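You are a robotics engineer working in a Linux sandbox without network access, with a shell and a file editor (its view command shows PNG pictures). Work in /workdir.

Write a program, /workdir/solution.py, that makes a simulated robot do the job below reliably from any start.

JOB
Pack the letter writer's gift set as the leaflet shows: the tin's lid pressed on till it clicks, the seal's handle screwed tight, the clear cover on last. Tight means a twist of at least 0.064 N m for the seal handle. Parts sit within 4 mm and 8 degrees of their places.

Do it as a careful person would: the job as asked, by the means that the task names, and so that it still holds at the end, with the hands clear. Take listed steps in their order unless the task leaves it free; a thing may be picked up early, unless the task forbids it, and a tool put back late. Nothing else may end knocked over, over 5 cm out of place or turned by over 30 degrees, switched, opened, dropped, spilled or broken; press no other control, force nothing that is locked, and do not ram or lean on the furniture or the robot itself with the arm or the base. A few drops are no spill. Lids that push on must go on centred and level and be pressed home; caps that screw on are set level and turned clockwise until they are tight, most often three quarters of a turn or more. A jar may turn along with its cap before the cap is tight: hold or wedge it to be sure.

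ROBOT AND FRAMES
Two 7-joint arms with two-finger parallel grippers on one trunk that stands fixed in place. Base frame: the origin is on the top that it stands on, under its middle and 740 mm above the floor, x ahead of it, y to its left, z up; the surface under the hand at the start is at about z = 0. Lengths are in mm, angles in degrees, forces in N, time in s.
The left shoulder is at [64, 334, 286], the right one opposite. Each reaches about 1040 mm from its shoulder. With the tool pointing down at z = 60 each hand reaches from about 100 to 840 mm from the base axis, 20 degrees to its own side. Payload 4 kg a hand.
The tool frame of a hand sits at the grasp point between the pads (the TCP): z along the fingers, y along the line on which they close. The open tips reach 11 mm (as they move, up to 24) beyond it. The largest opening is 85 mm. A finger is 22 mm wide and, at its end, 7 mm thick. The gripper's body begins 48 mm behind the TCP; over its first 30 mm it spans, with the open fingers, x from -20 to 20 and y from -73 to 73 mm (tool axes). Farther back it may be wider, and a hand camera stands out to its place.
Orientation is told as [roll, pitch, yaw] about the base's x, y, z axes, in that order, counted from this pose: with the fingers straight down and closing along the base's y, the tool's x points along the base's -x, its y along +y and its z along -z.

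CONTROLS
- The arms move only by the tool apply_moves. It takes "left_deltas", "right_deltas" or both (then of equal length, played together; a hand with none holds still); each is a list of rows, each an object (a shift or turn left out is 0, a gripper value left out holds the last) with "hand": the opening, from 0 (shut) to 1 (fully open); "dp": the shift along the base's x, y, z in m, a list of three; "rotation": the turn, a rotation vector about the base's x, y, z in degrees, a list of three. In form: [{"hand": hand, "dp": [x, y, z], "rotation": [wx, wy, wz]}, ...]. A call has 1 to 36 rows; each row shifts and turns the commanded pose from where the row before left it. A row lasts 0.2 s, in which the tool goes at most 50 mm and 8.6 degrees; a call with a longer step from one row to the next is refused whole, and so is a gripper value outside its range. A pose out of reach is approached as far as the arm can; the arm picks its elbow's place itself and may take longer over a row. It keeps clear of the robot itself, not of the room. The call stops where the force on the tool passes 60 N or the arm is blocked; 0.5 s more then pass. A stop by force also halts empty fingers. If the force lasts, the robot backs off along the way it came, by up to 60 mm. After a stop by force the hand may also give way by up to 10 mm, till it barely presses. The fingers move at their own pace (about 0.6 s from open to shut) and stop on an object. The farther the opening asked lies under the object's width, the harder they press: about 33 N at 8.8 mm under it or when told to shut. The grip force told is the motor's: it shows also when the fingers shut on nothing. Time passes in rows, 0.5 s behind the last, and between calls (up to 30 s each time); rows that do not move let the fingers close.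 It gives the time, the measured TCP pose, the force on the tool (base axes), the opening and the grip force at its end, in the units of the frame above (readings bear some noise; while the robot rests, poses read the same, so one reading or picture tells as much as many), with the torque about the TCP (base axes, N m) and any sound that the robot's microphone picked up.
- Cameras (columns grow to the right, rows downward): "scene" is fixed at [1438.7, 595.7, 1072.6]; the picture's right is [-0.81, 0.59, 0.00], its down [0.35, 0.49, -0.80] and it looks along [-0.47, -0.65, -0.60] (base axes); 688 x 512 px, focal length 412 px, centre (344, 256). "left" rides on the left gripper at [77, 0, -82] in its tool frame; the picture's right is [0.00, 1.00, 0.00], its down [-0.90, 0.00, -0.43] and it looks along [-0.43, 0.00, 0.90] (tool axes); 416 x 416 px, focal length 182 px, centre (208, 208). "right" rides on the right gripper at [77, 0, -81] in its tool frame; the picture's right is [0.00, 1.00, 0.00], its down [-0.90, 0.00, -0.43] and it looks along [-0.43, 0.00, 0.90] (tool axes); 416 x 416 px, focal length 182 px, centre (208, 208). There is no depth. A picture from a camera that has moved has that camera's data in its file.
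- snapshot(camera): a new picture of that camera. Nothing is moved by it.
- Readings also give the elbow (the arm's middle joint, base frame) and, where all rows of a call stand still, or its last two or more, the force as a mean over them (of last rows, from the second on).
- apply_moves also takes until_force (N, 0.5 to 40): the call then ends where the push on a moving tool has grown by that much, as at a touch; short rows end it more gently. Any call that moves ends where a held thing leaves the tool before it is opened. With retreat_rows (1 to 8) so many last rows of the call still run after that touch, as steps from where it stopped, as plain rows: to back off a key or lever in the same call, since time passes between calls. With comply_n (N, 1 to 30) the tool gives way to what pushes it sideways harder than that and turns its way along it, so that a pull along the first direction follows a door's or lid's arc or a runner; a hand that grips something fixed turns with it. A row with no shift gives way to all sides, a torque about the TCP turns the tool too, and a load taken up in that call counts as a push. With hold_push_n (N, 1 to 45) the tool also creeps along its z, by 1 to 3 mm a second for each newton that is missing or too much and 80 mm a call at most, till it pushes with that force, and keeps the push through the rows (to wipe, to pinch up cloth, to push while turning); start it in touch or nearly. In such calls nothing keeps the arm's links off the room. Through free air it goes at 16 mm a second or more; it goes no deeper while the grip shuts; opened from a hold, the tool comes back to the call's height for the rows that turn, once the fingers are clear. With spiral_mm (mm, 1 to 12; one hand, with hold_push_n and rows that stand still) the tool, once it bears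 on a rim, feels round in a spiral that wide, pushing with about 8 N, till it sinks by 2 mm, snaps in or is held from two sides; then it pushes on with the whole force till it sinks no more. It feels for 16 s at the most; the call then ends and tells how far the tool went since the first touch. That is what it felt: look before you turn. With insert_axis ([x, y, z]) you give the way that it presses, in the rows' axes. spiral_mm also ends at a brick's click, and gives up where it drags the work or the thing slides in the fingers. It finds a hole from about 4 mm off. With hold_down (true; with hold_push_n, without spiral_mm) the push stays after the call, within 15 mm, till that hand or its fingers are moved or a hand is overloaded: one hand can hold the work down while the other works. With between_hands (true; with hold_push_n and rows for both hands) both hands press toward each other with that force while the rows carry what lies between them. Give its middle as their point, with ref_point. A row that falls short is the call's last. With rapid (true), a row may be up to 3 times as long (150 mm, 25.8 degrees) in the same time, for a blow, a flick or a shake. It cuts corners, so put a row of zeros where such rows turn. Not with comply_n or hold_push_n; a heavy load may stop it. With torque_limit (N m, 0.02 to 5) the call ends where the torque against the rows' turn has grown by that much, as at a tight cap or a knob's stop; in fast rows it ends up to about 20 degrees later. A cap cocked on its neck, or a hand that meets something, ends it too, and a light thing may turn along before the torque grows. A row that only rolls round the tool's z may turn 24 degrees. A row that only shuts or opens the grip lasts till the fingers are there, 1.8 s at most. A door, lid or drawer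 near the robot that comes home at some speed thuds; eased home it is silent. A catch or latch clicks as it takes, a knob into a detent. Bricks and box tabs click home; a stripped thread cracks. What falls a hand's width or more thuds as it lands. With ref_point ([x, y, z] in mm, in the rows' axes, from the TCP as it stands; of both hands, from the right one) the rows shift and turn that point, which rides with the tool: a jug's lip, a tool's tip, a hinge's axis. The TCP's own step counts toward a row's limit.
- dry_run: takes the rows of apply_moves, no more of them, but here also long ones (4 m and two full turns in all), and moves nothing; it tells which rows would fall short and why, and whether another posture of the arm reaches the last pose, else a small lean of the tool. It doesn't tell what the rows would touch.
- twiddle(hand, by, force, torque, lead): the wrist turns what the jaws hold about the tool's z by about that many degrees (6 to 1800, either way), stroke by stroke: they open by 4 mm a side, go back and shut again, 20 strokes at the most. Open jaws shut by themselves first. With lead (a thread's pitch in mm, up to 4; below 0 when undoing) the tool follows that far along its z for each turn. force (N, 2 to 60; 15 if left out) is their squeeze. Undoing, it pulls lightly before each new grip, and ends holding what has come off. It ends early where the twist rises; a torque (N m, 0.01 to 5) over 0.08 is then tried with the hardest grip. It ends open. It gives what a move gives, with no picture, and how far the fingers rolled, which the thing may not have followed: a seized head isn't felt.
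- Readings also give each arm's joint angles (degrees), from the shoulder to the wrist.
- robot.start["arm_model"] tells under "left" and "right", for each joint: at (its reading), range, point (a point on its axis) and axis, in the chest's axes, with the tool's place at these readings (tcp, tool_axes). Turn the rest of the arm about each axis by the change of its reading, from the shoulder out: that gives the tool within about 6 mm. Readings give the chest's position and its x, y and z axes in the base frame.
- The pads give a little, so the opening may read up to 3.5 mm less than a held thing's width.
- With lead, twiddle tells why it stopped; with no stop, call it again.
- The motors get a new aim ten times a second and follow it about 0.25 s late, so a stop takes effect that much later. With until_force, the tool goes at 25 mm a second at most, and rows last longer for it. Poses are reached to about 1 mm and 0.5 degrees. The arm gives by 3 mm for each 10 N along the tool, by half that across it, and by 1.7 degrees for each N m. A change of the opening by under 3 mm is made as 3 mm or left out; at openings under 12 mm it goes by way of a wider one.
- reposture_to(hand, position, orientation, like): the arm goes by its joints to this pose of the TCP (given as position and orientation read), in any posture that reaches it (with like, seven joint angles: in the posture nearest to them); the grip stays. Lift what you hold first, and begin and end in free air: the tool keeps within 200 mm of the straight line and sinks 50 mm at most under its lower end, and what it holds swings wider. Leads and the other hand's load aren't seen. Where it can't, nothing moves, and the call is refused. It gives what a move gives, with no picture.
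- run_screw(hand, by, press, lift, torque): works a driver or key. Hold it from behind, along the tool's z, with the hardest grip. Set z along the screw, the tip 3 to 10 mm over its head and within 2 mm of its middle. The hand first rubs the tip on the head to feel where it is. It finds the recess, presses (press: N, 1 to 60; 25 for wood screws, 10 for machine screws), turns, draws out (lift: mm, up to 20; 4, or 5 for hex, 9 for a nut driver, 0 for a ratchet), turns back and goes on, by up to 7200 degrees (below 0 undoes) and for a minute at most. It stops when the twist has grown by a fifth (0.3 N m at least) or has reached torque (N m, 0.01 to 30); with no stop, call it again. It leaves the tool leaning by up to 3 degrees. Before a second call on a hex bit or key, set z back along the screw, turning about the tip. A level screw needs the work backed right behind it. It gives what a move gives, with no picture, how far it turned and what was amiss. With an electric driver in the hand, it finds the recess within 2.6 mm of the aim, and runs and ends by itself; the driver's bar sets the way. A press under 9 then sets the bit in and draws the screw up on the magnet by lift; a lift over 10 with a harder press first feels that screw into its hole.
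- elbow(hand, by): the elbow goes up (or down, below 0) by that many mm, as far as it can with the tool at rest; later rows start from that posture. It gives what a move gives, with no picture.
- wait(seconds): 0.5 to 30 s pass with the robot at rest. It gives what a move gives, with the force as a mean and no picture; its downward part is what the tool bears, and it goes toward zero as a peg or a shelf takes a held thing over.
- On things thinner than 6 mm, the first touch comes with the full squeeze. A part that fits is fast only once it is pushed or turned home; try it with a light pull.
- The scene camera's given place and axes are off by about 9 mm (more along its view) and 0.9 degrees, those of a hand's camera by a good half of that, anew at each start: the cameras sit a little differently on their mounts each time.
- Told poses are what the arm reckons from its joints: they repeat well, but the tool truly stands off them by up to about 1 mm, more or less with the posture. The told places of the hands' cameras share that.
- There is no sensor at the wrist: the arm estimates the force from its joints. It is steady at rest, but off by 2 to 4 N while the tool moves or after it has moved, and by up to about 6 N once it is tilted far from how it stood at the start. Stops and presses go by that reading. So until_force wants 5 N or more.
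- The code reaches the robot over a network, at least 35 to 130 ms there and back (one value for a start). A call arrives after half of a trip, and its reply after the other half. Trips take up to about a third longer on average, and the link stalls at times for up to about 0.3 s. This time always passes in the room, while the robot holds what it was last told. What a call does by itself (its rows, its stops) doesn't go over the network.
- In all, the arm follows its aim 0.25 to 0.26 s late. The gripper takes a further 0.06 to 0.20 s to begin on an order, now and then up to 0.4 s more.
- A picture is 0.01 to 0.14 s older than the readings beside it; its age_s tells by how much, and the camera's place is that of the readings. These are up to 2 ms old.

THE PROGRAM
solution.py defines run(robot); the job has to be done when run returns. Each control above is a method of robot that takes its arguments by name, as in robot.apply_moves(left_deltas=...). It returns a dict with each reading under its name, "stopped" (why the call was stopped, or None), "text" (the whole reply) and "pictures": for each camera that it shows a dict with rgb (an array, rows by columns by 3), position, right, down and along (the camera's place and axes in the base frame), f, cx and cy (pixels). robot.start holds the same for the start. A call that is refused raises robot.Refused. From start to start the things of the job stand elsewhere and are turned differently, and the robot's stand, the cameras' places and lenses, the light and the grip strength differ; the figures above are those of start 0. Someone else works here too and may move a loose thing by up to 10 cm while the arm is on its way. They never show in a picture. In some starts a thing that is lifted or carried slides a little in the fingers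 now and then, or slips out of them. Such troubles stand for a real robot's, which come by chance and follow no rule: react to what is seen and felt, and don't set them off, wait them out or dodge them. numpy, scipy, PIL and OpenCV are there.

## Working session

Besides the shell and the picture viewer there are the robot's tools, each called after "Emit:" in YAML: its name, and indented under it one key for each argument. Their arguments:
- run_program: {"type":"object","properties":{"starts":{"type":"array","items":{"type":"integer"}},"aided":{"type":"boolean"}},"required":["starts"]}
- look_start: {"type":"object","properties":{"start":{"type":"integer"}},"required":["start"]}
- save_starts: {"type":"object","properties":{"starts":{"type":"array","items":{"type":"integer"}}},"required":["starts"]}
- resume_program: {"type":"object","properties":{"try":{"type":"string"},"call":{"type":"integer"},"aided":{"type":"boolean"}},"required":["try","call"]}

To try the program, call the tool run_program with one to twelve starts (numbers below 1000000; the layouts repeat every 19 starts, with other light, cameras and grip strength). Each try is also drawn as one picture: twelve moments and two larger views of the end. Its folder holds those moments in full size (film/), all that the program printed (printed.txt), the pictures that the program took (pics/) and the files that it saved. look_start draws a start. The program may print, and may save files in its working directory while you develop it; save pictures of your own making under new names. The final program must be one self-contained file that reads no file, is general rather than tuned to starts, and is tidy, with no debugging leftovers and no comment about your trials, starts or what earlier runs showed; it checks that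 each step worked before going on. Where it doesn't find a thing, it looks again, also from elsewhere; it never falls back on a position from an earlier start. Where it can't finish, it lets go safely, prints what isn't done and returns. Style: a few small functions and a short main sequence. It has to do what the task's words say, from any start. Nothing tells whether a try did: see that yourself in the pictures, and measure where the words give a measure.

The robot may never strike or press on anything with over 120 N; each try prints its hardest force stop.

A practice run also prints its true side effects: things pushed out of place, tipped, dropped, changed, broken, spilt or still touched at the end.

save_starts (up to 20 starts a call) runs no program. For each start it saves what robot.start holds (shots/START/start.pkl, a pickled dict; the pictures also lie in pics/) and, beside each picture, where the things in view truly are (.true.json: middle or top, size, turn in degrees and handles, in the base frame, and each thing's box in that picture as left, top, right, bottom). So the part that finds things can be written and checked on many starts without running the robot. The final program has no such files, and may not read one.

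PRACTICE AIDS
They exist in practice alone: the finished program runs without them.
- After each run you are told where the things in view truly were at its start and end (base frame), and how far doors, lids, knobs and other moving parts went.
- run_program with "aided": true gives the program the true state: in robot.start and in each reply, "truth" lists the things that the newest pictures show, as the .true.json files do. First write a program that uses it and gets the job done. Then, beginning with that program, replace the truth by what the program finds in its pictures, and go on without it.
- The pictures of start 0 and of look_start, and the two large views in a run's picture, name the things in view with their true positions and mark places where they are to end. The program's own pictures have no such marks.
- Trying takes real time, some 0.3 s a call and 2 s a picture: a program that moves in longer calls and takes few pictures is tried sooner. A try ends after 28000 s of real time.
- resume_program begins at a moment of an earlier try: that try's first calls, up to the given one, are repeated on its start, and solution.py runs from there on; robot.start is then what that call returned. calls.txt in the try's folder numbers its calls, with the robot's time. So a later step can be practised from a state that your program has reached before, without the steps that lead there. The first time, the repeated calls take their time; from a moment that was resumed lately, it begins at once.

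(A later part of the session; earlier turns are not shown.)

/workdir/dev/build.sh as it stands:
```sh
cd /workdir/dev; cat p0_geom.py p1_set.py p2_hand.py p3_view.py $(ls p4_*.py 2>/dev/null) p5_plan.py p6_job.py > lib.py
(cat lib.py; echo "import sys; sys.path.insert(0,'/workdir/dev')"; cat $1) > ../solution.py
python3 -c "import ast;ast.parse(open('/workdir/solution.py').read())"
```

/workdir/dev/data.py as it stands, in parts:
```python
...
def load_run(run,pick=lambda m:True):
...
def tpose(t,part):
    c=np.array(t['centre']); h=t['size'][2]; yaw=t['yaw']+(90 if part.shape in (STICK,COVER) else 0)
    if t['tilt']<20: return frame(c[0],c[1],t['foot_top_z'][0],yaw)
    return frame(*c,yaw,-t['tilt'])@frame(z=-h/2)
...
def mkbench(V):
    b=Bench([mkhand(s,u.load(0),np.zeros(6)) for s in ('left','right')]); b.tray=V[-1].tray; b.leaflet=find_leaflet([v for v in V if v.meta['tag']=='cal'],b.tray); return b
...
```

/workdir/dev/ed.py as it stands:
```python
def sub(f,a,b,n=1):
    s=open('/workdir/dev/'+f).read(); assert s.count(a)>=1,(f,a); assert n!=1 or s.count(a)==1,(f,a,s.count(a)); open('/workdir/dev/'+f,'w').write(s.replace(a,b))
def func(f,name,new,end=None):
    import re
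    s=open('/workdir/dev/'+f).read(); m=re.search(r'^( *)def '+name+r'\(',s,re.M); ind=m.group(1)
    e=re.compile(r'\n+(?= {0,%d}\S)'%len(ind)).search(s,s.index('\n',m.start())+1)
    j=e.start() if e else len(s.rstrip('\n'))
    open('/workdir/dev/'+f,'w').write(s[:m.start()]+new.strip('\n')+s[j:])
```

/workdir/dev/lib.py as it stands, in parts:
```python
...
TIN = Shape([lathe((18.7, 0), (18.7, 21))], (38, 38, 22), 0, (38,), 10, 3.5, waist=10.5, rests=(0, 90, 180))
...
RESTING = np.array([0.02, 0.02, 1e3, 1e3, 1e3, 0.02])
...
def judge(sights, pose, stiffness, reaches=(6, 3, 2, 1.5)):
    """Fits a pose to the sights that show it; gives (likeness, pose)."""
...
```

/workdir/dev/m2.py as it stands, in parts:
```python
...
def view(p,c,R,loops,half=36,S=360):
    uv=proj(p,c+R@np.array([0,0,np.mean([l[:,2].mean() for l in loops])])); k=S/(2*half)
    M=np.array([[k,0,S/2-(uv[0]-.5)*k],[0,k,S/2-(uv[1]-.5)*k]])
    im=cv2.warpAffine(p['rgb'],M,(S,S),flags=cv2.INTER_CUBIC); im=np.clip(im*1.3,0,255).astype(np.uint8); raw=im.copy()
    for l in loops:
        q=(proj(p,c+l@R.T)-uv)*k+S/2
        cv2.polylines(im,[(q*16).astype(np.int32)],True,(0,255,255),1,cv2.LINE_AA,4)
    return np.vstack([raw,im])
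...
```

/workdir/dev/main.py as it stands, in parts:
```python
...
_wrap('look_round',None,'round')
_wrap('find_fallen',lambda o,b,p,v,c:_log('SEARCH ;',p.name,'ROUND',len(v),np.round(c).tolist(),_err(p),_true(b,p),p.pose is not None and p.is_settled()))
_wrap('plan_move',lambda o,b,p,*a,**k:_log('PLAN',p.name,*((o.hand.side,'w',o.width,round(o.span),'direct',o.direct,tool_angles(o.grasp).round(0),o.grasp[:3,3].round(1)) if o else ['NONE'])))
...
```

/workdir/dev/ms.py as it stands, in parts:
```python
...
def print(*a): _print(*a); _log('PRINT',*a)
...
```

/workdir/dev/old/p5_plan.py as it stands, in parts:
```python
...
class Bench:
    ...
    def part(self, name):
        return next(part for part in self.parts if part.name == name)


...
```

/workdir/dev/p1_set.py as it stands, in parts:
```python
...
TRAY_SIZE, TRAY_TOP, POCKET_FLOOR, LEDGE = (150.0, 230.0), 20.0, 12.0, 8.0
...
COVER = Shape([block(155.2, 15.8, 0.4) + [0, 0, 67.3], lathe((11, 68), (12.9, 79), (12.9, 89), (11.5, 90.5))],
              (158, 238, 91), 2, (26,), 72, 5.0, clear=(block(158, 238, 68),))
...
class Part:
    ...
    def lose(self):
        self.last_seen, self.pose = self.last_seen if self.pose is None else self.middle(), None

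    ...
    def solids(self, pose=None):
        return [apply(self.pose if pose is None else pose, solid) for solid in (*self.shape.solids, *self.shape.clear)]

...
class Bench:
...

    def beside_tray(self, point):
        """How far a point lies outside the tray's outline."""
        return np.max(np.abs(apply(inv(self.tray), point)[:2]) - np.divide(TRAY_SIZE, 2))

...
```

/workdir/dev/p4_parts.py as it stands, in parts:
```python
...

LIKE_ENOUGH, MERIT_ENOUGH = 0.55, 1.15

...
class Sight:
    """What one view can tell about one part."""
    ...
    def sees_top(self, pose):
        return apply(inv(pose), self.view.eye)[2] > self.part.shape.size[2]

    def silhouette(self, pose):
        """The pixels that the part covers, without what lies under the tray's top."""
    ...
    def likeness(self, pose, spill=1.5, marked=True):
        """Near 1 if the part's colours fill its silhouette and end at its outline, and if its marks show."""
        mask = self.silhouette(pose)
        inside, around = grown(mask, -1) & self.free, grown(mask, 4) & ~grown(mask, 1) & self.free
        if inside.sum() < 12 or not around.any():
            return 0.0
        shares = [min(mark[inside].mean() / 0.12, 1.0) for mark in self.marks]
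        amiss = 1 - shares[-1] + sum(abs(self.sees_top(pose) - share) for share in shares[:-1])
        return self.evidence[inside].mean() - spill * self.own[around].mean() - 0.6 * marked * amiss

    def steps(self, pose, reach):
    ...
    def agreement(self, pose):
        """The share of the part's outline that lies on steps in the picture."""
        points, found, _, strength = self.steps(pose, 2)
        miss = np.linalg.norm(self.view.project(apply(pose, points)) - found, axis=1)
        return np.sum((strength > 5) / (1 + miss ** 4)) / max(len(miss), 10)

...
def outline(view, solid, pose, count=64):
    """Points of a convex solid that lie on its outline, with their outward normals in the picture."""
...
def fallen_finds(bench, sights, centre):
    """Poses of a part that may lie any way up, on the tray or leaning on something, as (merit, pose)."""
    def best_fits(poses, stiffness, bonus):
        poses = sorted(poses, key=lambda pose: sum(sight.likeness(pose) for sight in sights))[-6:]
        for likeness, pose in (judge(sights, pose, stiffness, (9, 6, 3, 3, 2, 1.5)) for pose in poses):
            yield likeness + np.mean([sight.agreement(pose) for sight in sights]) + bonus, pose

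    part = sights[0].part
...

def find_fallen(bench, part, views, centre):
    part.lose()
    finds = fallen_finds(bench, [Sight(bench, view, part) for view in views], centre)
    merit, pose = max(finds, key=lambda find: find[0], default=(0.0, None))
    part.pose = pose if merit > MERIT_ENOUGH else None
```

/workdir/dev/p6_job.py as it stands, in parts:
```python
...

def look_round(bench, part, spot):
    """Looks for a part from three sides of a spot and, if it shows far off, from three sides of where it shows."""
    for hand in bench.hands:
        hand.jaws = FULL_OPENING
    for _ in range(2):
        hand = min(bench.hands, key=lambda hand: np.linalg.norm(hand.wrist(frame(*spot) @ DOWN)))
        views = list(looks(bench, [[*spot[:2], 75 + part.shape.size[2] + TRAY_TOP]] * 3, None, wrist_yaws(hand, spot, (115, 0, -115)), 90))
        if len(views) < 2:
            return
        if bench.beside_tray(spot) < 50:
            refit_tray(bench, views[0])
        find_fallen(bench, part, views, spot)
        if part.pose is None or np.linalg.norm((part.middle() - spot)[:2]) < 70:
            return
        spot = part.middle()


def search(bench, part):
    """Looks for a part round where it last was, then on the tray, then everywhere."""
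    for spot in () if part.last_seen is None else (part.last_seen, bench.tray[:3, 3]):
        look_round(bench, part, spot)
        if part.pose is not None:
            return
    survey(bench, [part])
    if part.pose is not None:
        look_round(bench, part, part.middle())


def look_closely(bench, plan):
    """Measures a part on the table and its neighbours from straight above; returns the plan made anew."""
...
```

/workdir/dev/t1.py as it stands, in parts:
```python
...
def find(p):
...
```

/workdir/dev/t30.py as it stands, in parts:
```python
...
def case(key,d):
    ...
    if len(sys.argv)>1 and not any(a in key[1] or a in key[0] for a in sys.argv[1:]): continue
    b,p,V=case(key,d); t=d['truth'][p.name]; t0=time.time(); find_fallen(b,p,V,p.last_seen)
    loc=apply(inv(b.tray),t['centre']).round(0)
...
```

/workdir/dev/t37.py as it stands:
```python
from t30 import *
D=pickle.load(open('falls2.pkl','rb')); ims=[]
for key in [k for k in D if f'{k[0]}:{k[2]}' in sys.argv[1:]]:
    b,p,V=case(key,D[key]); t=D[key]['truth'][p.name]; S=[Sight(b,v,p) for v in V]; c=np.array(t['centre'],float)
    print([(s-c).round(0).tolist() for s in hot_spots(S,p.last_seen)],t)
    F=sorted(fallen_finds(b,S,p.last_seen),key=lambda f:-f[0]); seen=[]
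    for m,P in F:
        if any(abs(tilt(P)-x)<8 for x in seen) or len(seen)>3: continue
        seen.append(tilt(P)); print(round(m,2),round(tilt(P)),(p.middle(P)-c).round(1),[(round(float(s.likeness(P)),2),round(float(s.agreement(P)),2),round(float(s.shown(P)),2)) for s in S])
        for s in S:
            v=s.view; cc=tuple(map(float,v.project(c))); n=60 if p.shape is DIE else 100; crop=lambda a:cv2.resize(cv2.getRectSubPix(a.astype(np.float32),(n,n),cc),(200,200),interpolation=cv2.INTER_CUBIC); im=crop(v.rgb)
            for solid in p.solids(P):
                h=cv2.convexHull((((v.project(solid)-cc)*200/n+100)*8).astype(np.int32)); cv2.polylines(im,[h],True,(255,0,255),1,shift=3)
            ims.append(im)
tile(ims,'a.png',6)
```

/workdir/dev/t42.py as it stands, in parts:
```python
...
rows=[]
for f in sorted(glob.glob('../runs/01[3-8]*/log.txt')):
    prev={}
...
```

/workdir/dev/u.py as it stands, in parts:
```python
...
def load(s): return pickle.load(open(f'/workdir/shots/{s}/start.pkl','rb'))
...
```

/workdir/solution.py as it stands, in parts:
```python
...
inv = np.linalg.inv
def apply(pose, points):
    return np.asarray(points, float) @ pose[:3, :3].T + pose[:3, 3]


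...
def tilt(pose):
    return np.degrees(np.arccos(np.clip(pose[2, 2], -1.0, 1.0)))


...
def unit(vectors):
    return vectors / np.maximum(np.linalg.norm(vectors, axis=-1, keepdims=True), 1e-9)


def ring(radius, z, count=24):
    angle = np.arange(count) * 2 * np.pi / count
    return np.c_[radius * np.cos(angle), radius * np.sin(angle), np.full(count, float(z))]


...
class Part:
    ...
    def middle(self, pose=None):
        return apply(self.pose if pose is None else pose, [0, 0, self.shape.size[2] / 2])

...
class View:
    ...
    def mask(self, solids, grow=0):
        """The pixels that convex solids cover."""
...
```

```bash
cd /workdir/dev; python3 t30.py > /tmp/t30a.txt & python3 - <<'E'
import pickle
D=pickle.load(open('falls2.pkl','rb'))
print([f'{k[0]}:{k[2]}' for k in D if k[1]=='nib tin'])
E
wait; cat /tmp/t30a.txt
```

```text
['017_start7:98', '017_start7:102', '017_start12:96', '017_start12:183', '017_start15:124', '017_start15:128', '018_start6:77', '018_start6:82', '018_start6:86', '018_start14:76', '018_start14:80', '018_start18:77', '018_start18:81', '021_start6:75', '021_start6:80', '021_start6:83', '021_start6:86', '021_start6:94', '021_start18:123', '021_start18:126', '021_start4:88', '021_start4:92', '021_start2:65', '021_start2:68', '021_start2:76']
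017_start7 35 purple wax stick 3 err [ 5.3  2.9 -2.3] tilt 15 true 7 [94. 24. 25.]
017_start7 51 white wax stick 3 err [-4.5 -3.4 -0.5] tilt 0 true 0 [34. 13. 28.]
017_start7 98 nib tin 3 err [-0.7 -0.8  2.2] tilt 26 true 0 [-43.  85.  23.]
017_start12 128 seal die 3 err [-1.3 -1.7  1. ] tilt 0 true 141 [-32. 236.  11.]
017_start15 65 white wax stick 3 err [-0.2 -0.4 -4.5] tilt 0 true 173 [ 32. -11.  24.]
018_start6 95 seal die 3 err [-7.9 -3.5 -3.4] tilt 107 true 71 [101.  -5.  15.]
018_start14 76 nib tin 3 err [-1.5 -1.6  2.2] tilt 51 true 14 [-44.  87.  27.]
018_start14 96 seal die 3 err [-2.9  0.5 -9.1] tilt 161 true 17 [97. 43. 16.]
018_start14 100 seal die 3 err [-4.9  1.5 -4.6] tilt 141 true 23 [98. 40. 15.]
018_start14 104 seal die 3 err [ 1.3 -0.8 -4.6] tilt 141 true 23 [98. 41. 15.]
021_start6 80 nib tin NOT FOUND [  8. 128.  21.] 50
021_start6 86 nib tin NOT FOUND [  8. 128.  21.] 50
021_start6 94 nib tin NOT FOUND [  7. 127.  21.] 50
021_start4 19 gold wax stick 3 err [-0.4  3.2 -3.5] tilt 18 true 90 [105. -16.  18.]
021_start4 23 gold wax stick 3 err [ 0.1  0.9 -0.5] tilt 0 true 90 [180. 360.   8.]
021_start4 88 nib tin 3 err [-0.3  1.4  1.9] tilt 30 true 0 [-45.  85.  23.]
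021_start2 65 nib tin NOT FOUND [-23. 123.  27.] 46
021_start2 68 nib tin NOT FOUND [-23. 123.  27.] 46
021_start2 76 nib tin NOT FOUND [-23. 123.  27.] 46
bad 19 of 181 time 425
```

View /workdir/pics/a.png

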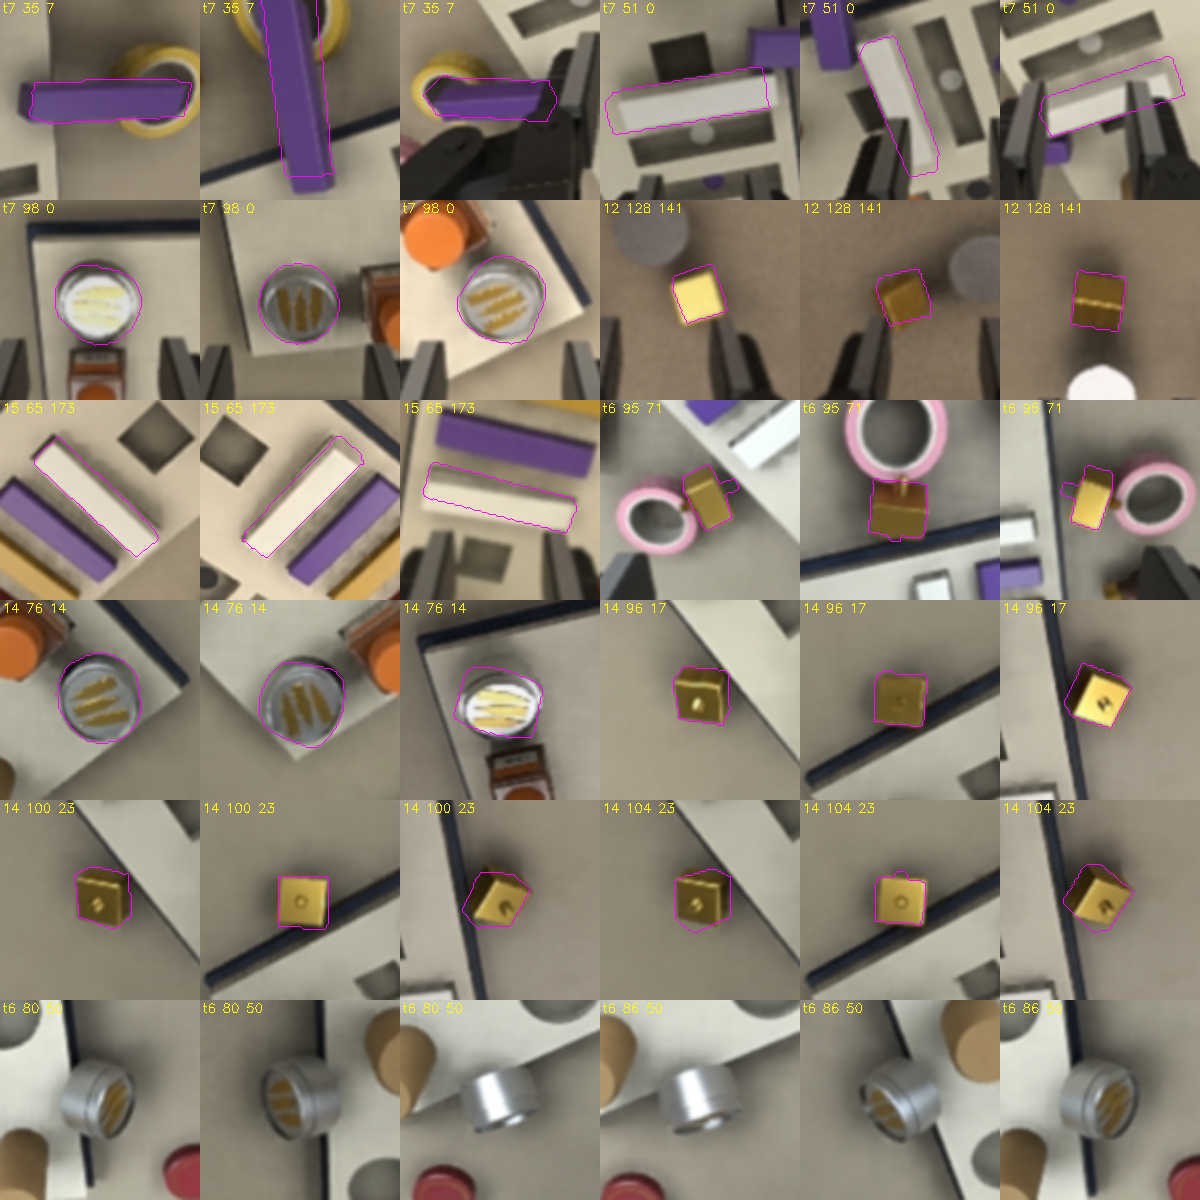

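```bash
cd /workdir/dev; python3 t37.py 021_start6:80 021_start6:94 021_start2:65 021_start2:76 2>&1 | cut -c1-220
```

```text
[[151.0, -141.0, -4.0], [-1.0, 3.0, 4.0], [119.0, -137.0, 34.0]] {'name': 'nib tin', 'centre': [353.0, -31.0, 21.0], 'size': [38.0, 38.0, 22.0], 'yaw': 57.0, 'tilt': 50, 'foot_top_z': [-4.0, 46.0]}
1.04 58 [ 0.1 -0.2 -0.4] [(0.49, 0.51, 0.88), (0.45, 0.59, 0.88), (0.51, 0.58, 0.81)]
0.97 90 [ 4.8 -0.6 -2.3] [(-0.13, 0.35, 0.81), (0.51, 0.44, 0.85), (0.73, 0.55, 0.92)]
0.87 0 [  3.5   0.6 -10. ] [(0.48, 0.39, 0.81), (0.46, 0.31, 0.83), (0.09, 0.44, 0.92)]
0.81 37 [ 4.1  2.5 -3.1] [(0.47, 0.53, 0.73), (0.4, 0.52, 0.77), (0.03, 0.47, 0.94)]
[[167.0, -117.0, 4.0], [-5.0, 3.0, -4.0], [135.0, -113.0, 38.0]] {'name': 'nib tin', 'centre': [353.0, -31.0, 21.0], 'size': [38.0, 38.0, 22.0], 'yaw': 57.0, 'tilt': 50, 'foot_top_z': [-4.0, 46.0]}
1.14 90 [ 0.7  0.  -2.3] [(0.52, 0.47, 0.67), (0.5, 0.53, 0.73), (0.6, 0.36, 0.88)]
1.07 66 [ 1.3 -0.4 -5.3] [(0.74, 0.44, 0.58), (0.44, 0.4, 0.77), (0.64, 0.53, 0.92)]
1.0 76 [ 2.8  1.1 -9.1] [(0.8, 0.5, 0.6), (0.46, 0.34, 0.71), (0.63, 0.28, 0.92)]
0.94 0 [  1.5  -1.5 -10. ] [(0.79, 0.23, 0.6), (0.47, 0.32, 0.85), (0.04, 0.51, 0.94)]
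[[-1.0, 4.0, 2.0], [167.0, -108.0, -2.0], [-153.0, -64.0, 32.0]] {'name': 'nib tin', 'centre': [334.0, -55.0, 27.0], 'size': [38.0, 38.0, 22.0], 'yaw': 30.0, 'tilt': 46, 'foot_top_z': [1.0, 52.0]}
0.81 90 [ 1.1  2.4 -8.3] [(-0.2, 0.56, 0.73), (0.49, 0.17, 0.79), (0.7, 0.24, 0.81)]
0.76 32 [ 0.7  0.9 -0.8] [(0.33, 0.51, 0.73), (0.47, 0.42, 0.79), (-0.08, 0.64, 0.69)]
0.63 0 [  2.2  -0.2 -16. ] [(0.36, 0.38, 0.83), (0.27, 0.27, 0.88), (-0.12, 0.28, 0.92)]
0.62 74 [ 0.2  3.3 -1.8] [(-0.11, 0.27, 0.67), (0.48, 0.44, 0.75), (0.46, 0.32, 0.77)]
[[-1.0, 3.0, 4.0], [151.0, -81.0, 32.0], [-161.0, -69.0, 32.0]] {'name': 'nib tin', 'centre': [334.0, -55.0, 27.0], 'size': [38.0, 38.0, 22.0], 'yaw': 30.0, 'tilt': 46, 'foot_top_z': [1.0, 52.0]}
0.94 90 [-3.6  1.  -8.3] [(-0.26, 0.2, 0.48), (0.57, 0.4, 0.73), (0.5, 0.18, 0.73)]
0.92 61 [0.8 1.5 0.9] [(0.62, 0.5, 0.62), (0.42, 0.37, 0.75), (0.57, 0.29, 0.75)]
0.79 105 [-1.4  0.4  0.6] [(0.35, 0.34, 0.73), (0.56, 0.29, 0.85), (0.5, 0.34, 0.69)]
0.75 160 [-150.   -70.9   35.5] [(-0.6, 0.15, 0.1), (0.0, 0.0, 0.0), (0.49, 0.62, 0.56)]
```

View /workdir/pics/a.png

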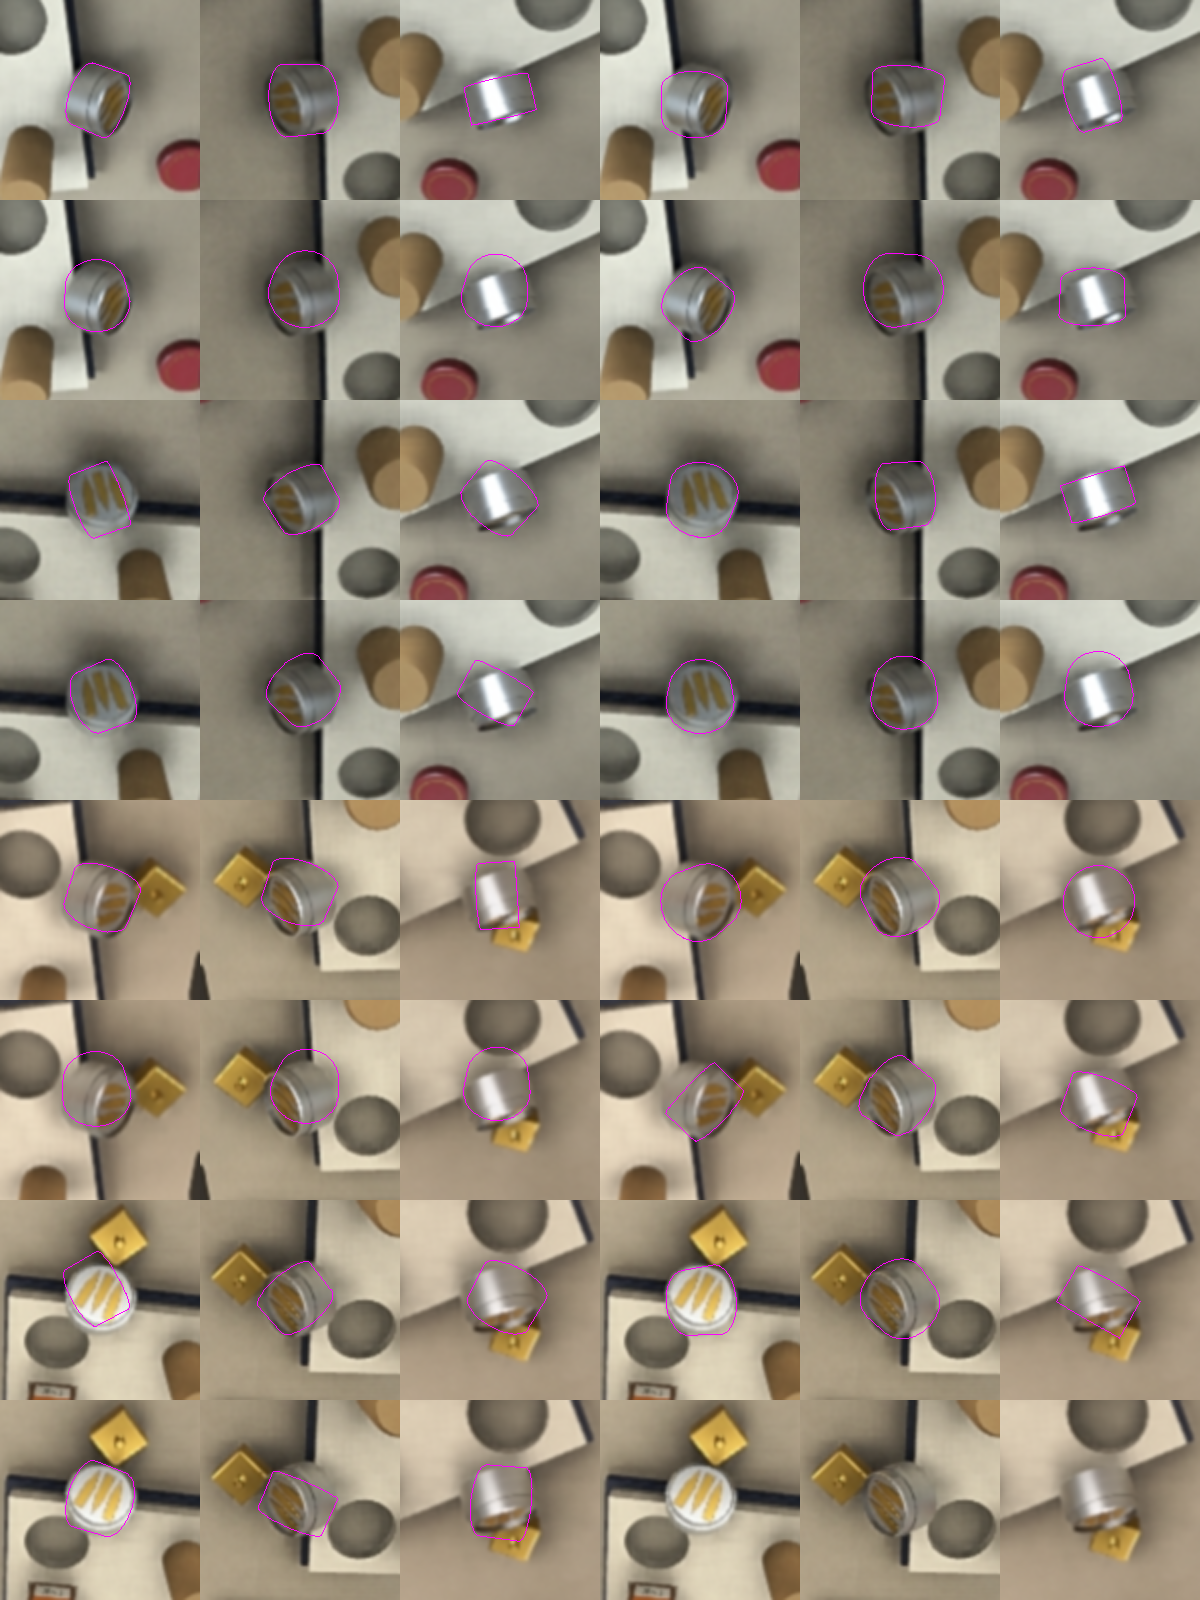

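```bash
cd /workdir/dev; cp p4_parts.py old/p4_v21.py; cat > t43.py <<'E'
from t30 import *
D=pickle.load(open('falls2.pkl','rb')); E=[]
for key,d in D.items():
    if key[1]!=(sys.argv[1] if len(sys.argv)>1 else 'nib tin'): continue
    b,p,V=case(key,d); t=d['truth'][p.name]; S=[Sight(b,v,p) for v in V]; c=np.array(t['centre'],float)
    F=sorted(fallen_finds(b,S,p.last_seen),key=lambda f:-f[0]); near=[f for f in F if np.linalg.norm(p.middle(f[1])-c)<30]; far=[f[0] for f in F if np.linalg.norm(p.middle(f[1])-c)>=30]
    m,P=near[0]; T=tpose(t,p); E.append(abs(tilt(P)-t['tilt']))
    print(key[0][-10:],key[2],'merit %.2f false %.2f'%(m,max(far,default=0)),'tilt',round(tilt(P)),t['tilt'],(p.middle(P)-c).round(1))
print(np.mean(E))
E
python3 t43.py > /tmp/a.txt &
sleep 3; python3 - <<'E'
from ed import *
sub('p4_parts.py','''        shares = [min(mark[inside].mean() / 0.12, 1.0) for mark in self.marks]
        amiss = 1 - shares[-1] + sum(abs(self.sees_top(pose) - share) for share in shares[:-1])
        return self.evidence[inside].mean() - spill * self.own[around].mean() - 0.6 * marked * amiss
''','''        amiss = 1 - min(self.marks[-1][inside].mean() / 0.12, 1.0)
        amiss += sum(self.misplaced(mark & inside, pose) for mark in self.marks[:-1])
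        return self.evidence[inside].mean() - spill * self.own[around].mean() - 0.6 * marked * amiss

    def misplaced(self, mark, pose):
        """Near 0 if a mark shows in the middle of the part's top, as far as that faces the camera, and nowhere else."""
        length, _, height = self.part.shape.size
        facing = np.clip(unit(apply(inv(pose), self.view.eye) - [0, 0, height])[2] / 0.6, 0, 1)
        top = self.view.mask([apply(pose, ring(0.4 * length, height - 3))] * self.sees_top(pose)) & self.free
        lacking = facing * max(1 - np.sum(mark & top) / max(0.2 * top.sum(), 1), 0)
        return lacking + np.sum(mark & ~top) / max(mark.sum(), 0.12 * self.silhouette(pose).sum())
''')
sub('p4_parts.py','''        return apply(inv(pose), self.view.eye)[2] > self.part.shape.size[2]''','''        return bool(apply(inv(pose), self.view.eye)[2] > self.part.shape.size[2])''')
E
sh build.sh /dev/null; cp old/v21.py ../solution.py; python3 t43.py > /tmp/b.txt; wait; paste /tmp/a.txt /tmp/b.txt | awk -F'\t' '{printf "%-75s %s\n",$1,substr($2,index($2,"merit"))}'
```

```text
017_start7 98 merit 1.33 false 0.37 tilt 26 0 [-0.7 -0.8  2.2]              merit 1.32 false 0.36 tilt 0 0 [-0.7 -0.7 -0. ]
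017_start7 102 merit 1.51 false 0.39 tilt 0 0 [ 0.3 -1.4 -0. ]              merit 1.51 false 0.39 tilt 0 0 [ 0.3 -1.4 -0. ]
17_start12 96 merit 1.68 false 0.44 tilt 180 180 [ 0.5  1.4 -1. ]           merit 1.68 false 0.44 tilt 180 180 [ 0.5  1.4 -1. ]
17_start12 183 merit 1.58 false 0.56 tilt 180 180 [-0.   1.3 -1. ]          merit 1.58 false 0.56 tilt 180 180 [-0.   1.3 -1. ]
17_start15 124 merit 1.34 false 0.10 tilt 0 0 [ 0.6  1.3 -0. ]              merit 1.34 false 0.23 tilt 0 0 [ 0.6  1.3 -0. ]
17_start15 128 merit 1.40 false 0.01 tilt 0 0 [ 0.7  1.2 -0. ]              merit 1.40 false 0.04 tilt 0 0 [ 0.7  1.2 -0. ]
018_start6 77 merit 1.46 false 0.32 tilt 0 0 [-0.1 -0.  -0. ]               merit 1.46 false -0.01 tilt 0 0 [-0.1 -0.  -0. ]
018_start6 82 merit 1.42 false 0.49 tilt 0 0 [-0.4 -0.6 -0. ]               merit 1.42 false 0.50 tilt 0 0 [-0.4 -0.6 -0. ]
018_start6 86 merit 1.47 false 0.72 tilt 0 0 [-0.6  0.  -0. ]               merit 1.47 false 0.73 tilt 0 0 [-0.6  0.  -0. ]
18_start14 76 merit 1.33 false 0.31 tilt 51 14 [-1.5 -1.6  2.2]             merit 1.28 false 0.21 tilt 0 14 [-0.4 -0.3 -4. ]
18_start14 80 merit 1.59 false 0.05 tilt 0 0 [-1.  -0.8 -0. ]               merit 1.59 false -0.28 tilt 0 0 [-1.  -0.8 -0. ]
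18_start18 77 merit 1.36 false 0.15 tilt 0 0 [-0.6 -2.4 -0. ]               merit 1.40 false 0.33 tilt 8 0 [ 0.2 -0.3 -4.7]
18_start18 81 merit 1.36 false 0.22 tilt 0 0 [-0.2 -2.  -0. ]               merit 1.36 false 0.05 tilt 0 0 [-0.2 -2.  -0. ]
021_start6 75 merit 1.46 false 0.29 tilt 0 0 [ 0.  -0.1 -0. ]               merit 1.46 false -0.09 tilt 0 0 [ 0.  -0.1 -0. ]
021_start6 80 merit 1.04 false 0.44 tilt 58 50 [ 0.1 -0.2 -0.4]             merit 1.18 false 0.44 tilt 46 50 [-0.   0.1 -0.5]
021_start6 83 merit 1.28 false 0.49 tilt 47 50 [ 0.6 -0.3  2.3]             merit 1.27 false 0.52 tilt 47 50 [ 0.6 -0.3  2.3]
021_start6 86 merit 1.01 false 0.47 tilt 45 50 [ 0.   0.5 -0.8]             merit 1.20 false 0.47 tilt 47 50 [-0.   0.5  0.1]
021_start6 94 merit 1.14 false 0.45 tilt 90 50 [ 0.7  0.  -2.3]             merit 1.18 false 0.45 tilt 90 50 [ 2.  -2.1 -2.3]
21_start18 123 merit 1.22 false 0.35 tilt 90 90 [-1.6 -1.2 -0.3]            merit 1.41 false 0.35 tilt 90 90 [-1.6 -1.2 -0.3]
21_start18 126 merit 1.34 false 0.31 tilt 90 90 [-1.  -0.9 -0.3]            merit 1.51 false 0.31 tilt 90 90 [-1.  -0.9 -0.3]
021_start4 88 merit 1.42 false 0.46 tilt 30 0 [-0.3  1.4  1.9]              merit 1.37 false 0.37 tilt 30 0 [-0.3  1.4  1.9]
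021_start4 92 merit 1.43 false 0.91 tilt 0 0 [-0.7  1.1 -0. ]               merit 1.42 false 0.91 tilt 0 0 [-0.7  1.1 -0. ]
021_start2 65 merit 0.81 false 0.53 tilt 90 46 [ 1.1  2.4 -8.3]             merit 0.73 false 0.53 tilt 35 46 [-0.4  1.7  1.6]
021_start2 68 merit 0.93 false 0.45 tilt 90 46 [-0.2  2.1 -8.3]             merit 0.65 false 0.45 tilt 90 46 [-0.2  2.1 -8.3]
021_start2 76 merit 0.94 false 0.75 tilt 90 46 [-3.6  1.  -8.3]             merit 0.95 false 0.75 tilt 61 46 [0.6 1.6 1.3]
11.223872002249959                                                          6.843604925159587
```

```bash
cd /workdir/dev; python3 - <<'E'
from ed import *
func('p1_set.py','beside_tray','''
    def beside_tray(self, points):
        """How far points lie outside the tray's outline."""
        return np.max(np.abs(apply(inv(self.tray), points)[..., :2]) - np.divide(TRAY_SIZE, 2), axis=-1)

    def has_room(self, part, pose):
        """Whether a pose is possible: what reaches down to the table can't also reach into the tray."""
        corners = np.vstack(part.solids(pose))
        low = corners[corners[:, 2] < TRAY_TOP - 4]
        return corners[:, 2].min() > 4 or part.shape is COVER or self.beside_tray(low).min() > -2
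''')
func('p4_parts.py','find_fallen','''
def find_fallen(bench, part, views, centre, enough):
    """Gives the part the best pose round a centre, if that has merit enough."""
    part.lose()
    finds = fallen_finds(bench, [Sight(bench, view, part) for view in views], centre)
    merit, pose = max(finds, key=lambda find: find[0], default=(0.0, None))
    part.pose = pose if merit > enough else None
''')
sub('p4_parts.py','''            yield likeness + np.mean([sight.agreement(pose) for sight in sights]) + bonus, pose
''','''            if bench.has_room(part, pose):
                yield likeness + np.mean([sight.agreement(pose) for sight in sights]) + bonus, pose
''')
sub('p4_parts.py','LIKE_ENOUGH, MERIT_ENOUGH = 0.55, 1.15','LIKE_ENOUGH, MERIT_ENOUGH, WORTH_A_TRY = 0.55, 1.15, 0.6')
sub('p6_job.py','def look_round(bench, part, spot):','def look_round(bench, part, spot, enough=MERIT_ENOUGH):')
sub('p6_job.py','find_fallen(bench, part, views, spot)','find_fallen(bench, part, views, spot, enough)')
sub('p6_job.py','''        look_round(bench, part, part.middle())
''','''        look_round(bench, part, part.middle())
    if part.pose is None and part.last_seen is not None:
        look_round(bench, part, part.last_seen, WORTH_A_TRY)
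''')
sub('p6_job.py','then on the tray, then everywhere."""','then on the tray, then everywhere; at last a poor match will do."""')
sub('t30.py','find_fallen(b,p,V,p.last_seen)','find_fallen(b,p,V,p.last_seen,float(os.environ.get("M",1.15)))')
sub('main.py','lambda o,b,p,v,c:','lambda o,b,p,v,c,e:')
E
sh build.sh /dev/null; cp old/v21.py ../solution.py; cat t20.py | head -30; (python3 t20.py 021_start6 021_start18 021_start4 021_start2 018_start14 017_start7 017_start12 017_start15 > /tmp/t20.txt 2>&1 &) ; M=0.6 python3 t30.py; cat /tmp/t20.txt
```

```text
from data import *
import time,sys,lib
for run in sys.argv[1:]:
    V=load_run(run,lambda m:m['tag'] in('cal','survey') and m['n']<60); b=mkbench(V); t=time.time()
    S=[v for v in V if v.meta['tag']=='survey'][:5]
    find_parts(b,b.parts,S); out=[]
    for p in b.parts:
        T=S[-1].meta['truth'].get(p.name)
        if T is None: out.append(f'{p.name} UNSEEN'); continue
        pose=tpose(T,p) if p.pose is None else p.pose
        L=[round(float(s.likeness(pose)),2) for s in [Sight(b,v,p) for v in S] if s.shown(pose)>.6]
        if p.pose is None: out.append(f'{p.name} MISSING {L} at {T["centre"]}')
        elif np.abs(err(p,T)[:3]).max()>4: out.append(f'{p.name} WRONG {err(p,T).round(0)} {L}')
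        elif np.mean(L or [0])<0.7 or p.shape is TIN: out.append(f'{p.name} {L}')
    print(run,round(time.time()-t,1),'; '.join(out),flush=True)
017_start7 35 purple wax stick 3 err [ 5.3  2.9 -2.3] tilt 15 true 7 [94. 24. 25.]
017_start7 51 white wax stick 3 err [-4.5 -3.4 -0.5] tilt 0 true 0 [34. 13. 28.]
017_start12 128 seal die 3 err [-1.3 -1.7  1. ] tilt 0 true 141 [-32. 236.  11.]
017_start15 65 white wax stick 3 err [-0.2 -0.4 -4.5] tilt 0 true 173 [ 32. -11.  24.]
018_start6 95 seal die 3 err [-7.9 -3.5 -3.4] tilt 107 true 71 [101.  -5.  15.]
018_start14 76 nib tin 3 err [-0.4 -0.3 -4. ] tilt 0 true 14 [-44.  87.  27.]
018_start14 96 seal die 3 err [-2.9  0.5 -9.1] tilt 161 true 17 [97. 43. 16.]
018_start14 100 seal die 3 err [-4.9  1.5 -4.6] tilt 141 true 23 [98. 40. 15.]
018_start14 104 seal die 3 err [ 1.3 -0.8 -4.6] tilt 141 true 23 [98. 41. 15.]
018_start18 77 nib tin 3 err [ 0.2 -0.3 -4.7] tilt 8 true 0 [-32. 103.  31.]
021_start4 19 gold wax stick 3 err [-0.4  3.2 -3.5] tilt 18 true 90 [105. -16.  18.]
021_start4 23 gold wax stick 3 err [ 0.1  0.9 -0.5] tilt 0 true 90 [180. 360.   8.]
021_start4 88 nib tin 3 err [-0.3  1.4  1.9] tilt 30 true 0 [-45.  85.  23.]
021_start2 68 nib tin 3 err [-6.6  5.  -8.3] tilt 90 true 46 [-23. 123.  27.]
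021_start2 76 nib tin 3 err [0.6 1.6 1.3] tilt 61 true 46 [-23. 123.  27.]
bad 15 of 181 time 491
021_start6 16.0 nib tin [0.43, 0.79, 0.77, 0.6]
021_start18 12.5 nib tin [0.74, 0.77]
021_start4 16.6 nib tin [0.76, 0.76, 0.87, 0.83]
021_start2 17.3 nib tin [0.77, 0.78, 0.84, 0.61]
018_start14 12.3 nib tin [0.57, 0.78, 0.76]
017_start7 16.6 black ink bottle [0.71, 0.67, 0.62, 0.77]; nib tin [0.71, 0.73, 0.76]
017_start12 13.3 nib tin [0.46, 0.69, 0.72]
017_start15 12.1 nib tin [0.63, 0.82, 0.39]
```

```bash
cd /workdir/dev; cat > t44.py <<'E'
import sys,os
if os.environ.get('OLD'): import lib_old; sys.modules['lib']=lib_old
from data import *
for run in sorted(glob.glob('../runs/01[3-8]*')+glob.glob('../runs/021*')):
    run=run.split('/')[-1]
    if not os.path.exists(f'../runs/{run}/meta.pkl'): continue
    try: V=load_run(run,lambda m:m['tag']=='cal' or m['tag']=='survey' and m['n']<60 or m['tag']=='close'); b=mkbench(V)
    except Exception as e: continue
    S=[v for v in V if v.meta['tag']=='survey'][:5]
    if not S or 'nib tin' not in S[-1].meta['truth']: continue
    p=[p for p in b.parts if p.shape is TIN][0]; T=tpose(S[-1].meta['truth'][p.name],p)
    m,P=judge([Sight(b,v,p) for v in S],T,RESTING)
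    C=[judge([Sight(b,v,p)],T,RESTING)[0] for v in V if v.meta['tag']=='close' and np.linalg.norm(v.eye[:2]-T[:2,3])<70 and np.linalg.norm(np.subtract(v.meta['truth'][p.name]['centre'][:2],T[:2,3]))<3]
    print(run,'%.2f'%m,np.round(C,2))
E
OLD=1 python3 t44.py > /tmp/a.txt & python3 t44.py > /tmp/b.txt; wait; paste /tmp/a.txt /tmp/b.txt | awk -F'\t' '{sub(/^[^ ]* /,"",$2); printf "%-48s %s\n",$1,$2}'
```

```text
013_start11 0.65 [0.82 0.8  0.88]                0.65 [0.82 0.8  0.88]
013_start14 0.72 [0.89]                          0.71 [0.88]
013_start17 0.82 [0.84]                          0.81 [0.84]
013_start2 0.76 [0.86]                           0.75 [0.85]
013_start4 0.81 [0.87 0.88]                      0.81 [0.87 0.87]
013_start8 0.75 [0.87]                           0.74 [0.87]
014_start1 0.74 [0.88]                           0.73 [0.88]
014_start10 0.55 [0.87]                          0.62 [0.86]
014_start3 0.59 [0.87]                           0.64 [0.87]
014_start5 0.51 [0.86]                           0.51 [0.86]
014_start6 0.63 [0.88]                           0.67 [0.88]
014_start9 0.68 [0.86]                           0.70 [0.86]
015_start12 0.62 [0.8  0.78]                     0.62 [0.8  0.78]
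015_start13 0.80 [0.84]                          0.80 [0.84]
015_start16 0.73 [0.84]                          0.73 [0.84]
015_start18 0.76 [0.84]                          0.76 [0.84]
017_start12 0.63 [0.81 0.79]                     0.63 [0.81 0.79]
017_start15 0.56 [0.84]                          0.61 [0.84]
017_start7 0.73 [0.84]                           0.73 [0.84]
018_start14 0.70 [0.85]                          0.70 [0.85]
018_start18 0.77 [0.84]                          0.77 [0.84]
018_start6 0.61 [0.87 0.87]                      0.65 [0.87 0.87]
021_start18 0.75 [0.84]                          0.75 [0.84]
021_start2 0.75 [0.86]                           0.75 [0.86]
021_start4 0.80 [0.85]                           0.80 [0.85]
021_start6 0.58 [0.86 0.87]                      0.64 [0.86 0.87]
```

```bash
cd /workdir/runs; for r in 017_start7 017_start15 018_start14 018_start18 021_start6 021_start18 021_start4 021_start2; do echo $r elbow $(grep -c "\] elbow" $r/log.txt) leant $(grep -c "leant" $r/log.txt) above $(grep -c "snap.*above" $r/log.txt) sits $(grep -c "SITS" $r/log.txt) $(grep -o "hardest[^|]*" $r/log.txt | tail -1); done; grep -B1 -A2 "\] elbow" 021_start4/log.txt | grep -v "dry" | cut -c1-240 | head -24; cat 021_start4/printed.txt | tail -5
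```

```text
017_start7 elbow 0 leant 1 above 16 sits 16
017_start15 elbow 0 leant 0 above 28 sits 16
018_start14 elbow 0 leant 3 above 16 sits 16
018_start18 elbow 0 leant 7 above 15 sits 13 hardest press of base, trunk or arm so far: 66 N
021_start6 elbow 16 leant 0 above 14 sits 13
021_start18 elbow 64 leant 2 above 27 sits 16
021_start4 elbow 31 leant 0 above 16 sits 16
021_start2 elbow 98 leant 0 above 16 sits 16
   tray True [432.3, -126.5] 44.9 load None
#1 [3|5] elbow right n=0 {'by': 250} p=[496.9, -219.6, 281.2] o=[0.0, 0.0, 0.0] F=[-1.0, -0.4, -1.4] op=85.2 g=0.1 q=[-5, 23, -28, 85, 11, 74, 156] 
#2 [8|12] apply right n=25  p=[435.7, -466.5, 339.6] o=[-0.2, 0.0, 159.8] F=[-0.9, -0.3, -2.3] op=85.2 g=0.0 q=[-10, 12, 13, 87, -3, 81, 3] 
--
#113 snap 36 right round
#114 [205|364] elbow right n=0 {'by': 250} p=[460.5, -100.6, 109.7] o=[0.1, -0.5, -57.1] F=[-0.5, 0.3, -0.4] op=85.2 g=0.1 q=[14, 36, -24, 99, 19, 48, 76] 
#115 [208|368] apply right n=12  p=[477.9, -106.4, 110.2] o=[-0.2, -0.1, -151.9] F=[0.3, 0.2, -1.8] op=85.2 g=0.0 q=[30, 35, 2, 97, -2, 48, 2] 
--
   hold [-0.4  0.  30.5]
#124 [227|410] elbow left n=0 {'by': 250} p=[479.4, -69.4, 50.4] o=[-0.1, 0.0, -133.9] F=[-2.2, 0.4, -0.9] op=15.2 g=22.0 q=[53, 52, 18, 76, -17, 55, -78] 
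#125 [232|419] apply left n=24  p=[352.9, 128.6, 49.6] o=[0.2, 0.2, -179.9] F=[1.6, 0.4, 0.3] op=14.8 g=21.7 q=[37, 32, 4, 123, -5, 25, -29] 
--
#189 snap 57 left round
#190 [358|637] elbow left n=0 {'by': 250} p=[313.7, -90.7, 140.9] o=[0.1, -0.1, 38.1] F=[-1.6, -0.7, -1.1] op=85.2 g=0.1 q=[52, 35, -10, 91, 7, 55, 77] 
#191 [363|643] apply left n=21  p=[434.8, 467.6, 340.0] o=[0.1, 0.1, -159.9] F=[-0.1, 0.7, 0.0] op=85.2 g=0.0 q=[8, 13, 37, 88, -8, 82, 9] 
--
SEARCH ; black ink bottle ROUND 3 [382.0, -128.0, 68.0] ([-0.5, -0.1, 0.0, 0.0], 73) ('true', [-45.0, 95.0, 33.0], 73, 'fit tilt', 74) False
#214 [425|737] elbow right n=0 {'by': 250} p=[373.6, -119.1, 141.4] o=[0.0, 0.1, -52.8] F=[-0.2, -1.5, -1.5] op=85.2 g=0.1 q=[23, 23, -14, 113, 8, 45, 86] 
PLAN black ink bottle right w 30 36 direct False [-47. -34.   0.] [335.3 -86.6  46.8]
--
#222 [440|764] apply right n=2  p=[311.1, 73.5, 96.0] o=[0.0, 40.0, -90.1] F=[-0.4, -1.1, -2.5] op=36.0 g=0.0 q=[6, 45, -48, 128, -3, -9, 57] 
#223 [443|769] elbow right n=0 {'by': 250} p=[311.3, 73.4, 96.0] o=[0.0, 40.0, -90.1] F=[0.9, -0.5, -1.4] op=36.0 g=0.1 q=[28, 35, -15, 129, 66, -24, -18] 
#224 [447|773] apply right n=9  p=[301.3, 93.1, 140.8] o=[0.2, -0.2, -39.5] F=[-1.9, -1.2, -1.6] op=85.2 g=0.0 q=[74, 34, 22, 93, 165, -55, -87] 
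--
black ink bottle: it slipped out of the fingers
black ink bottle: dropped on purpose
orange ink bottle: dropped on purpose
nib tin: dropped on purpose
The gift set is packed.
```

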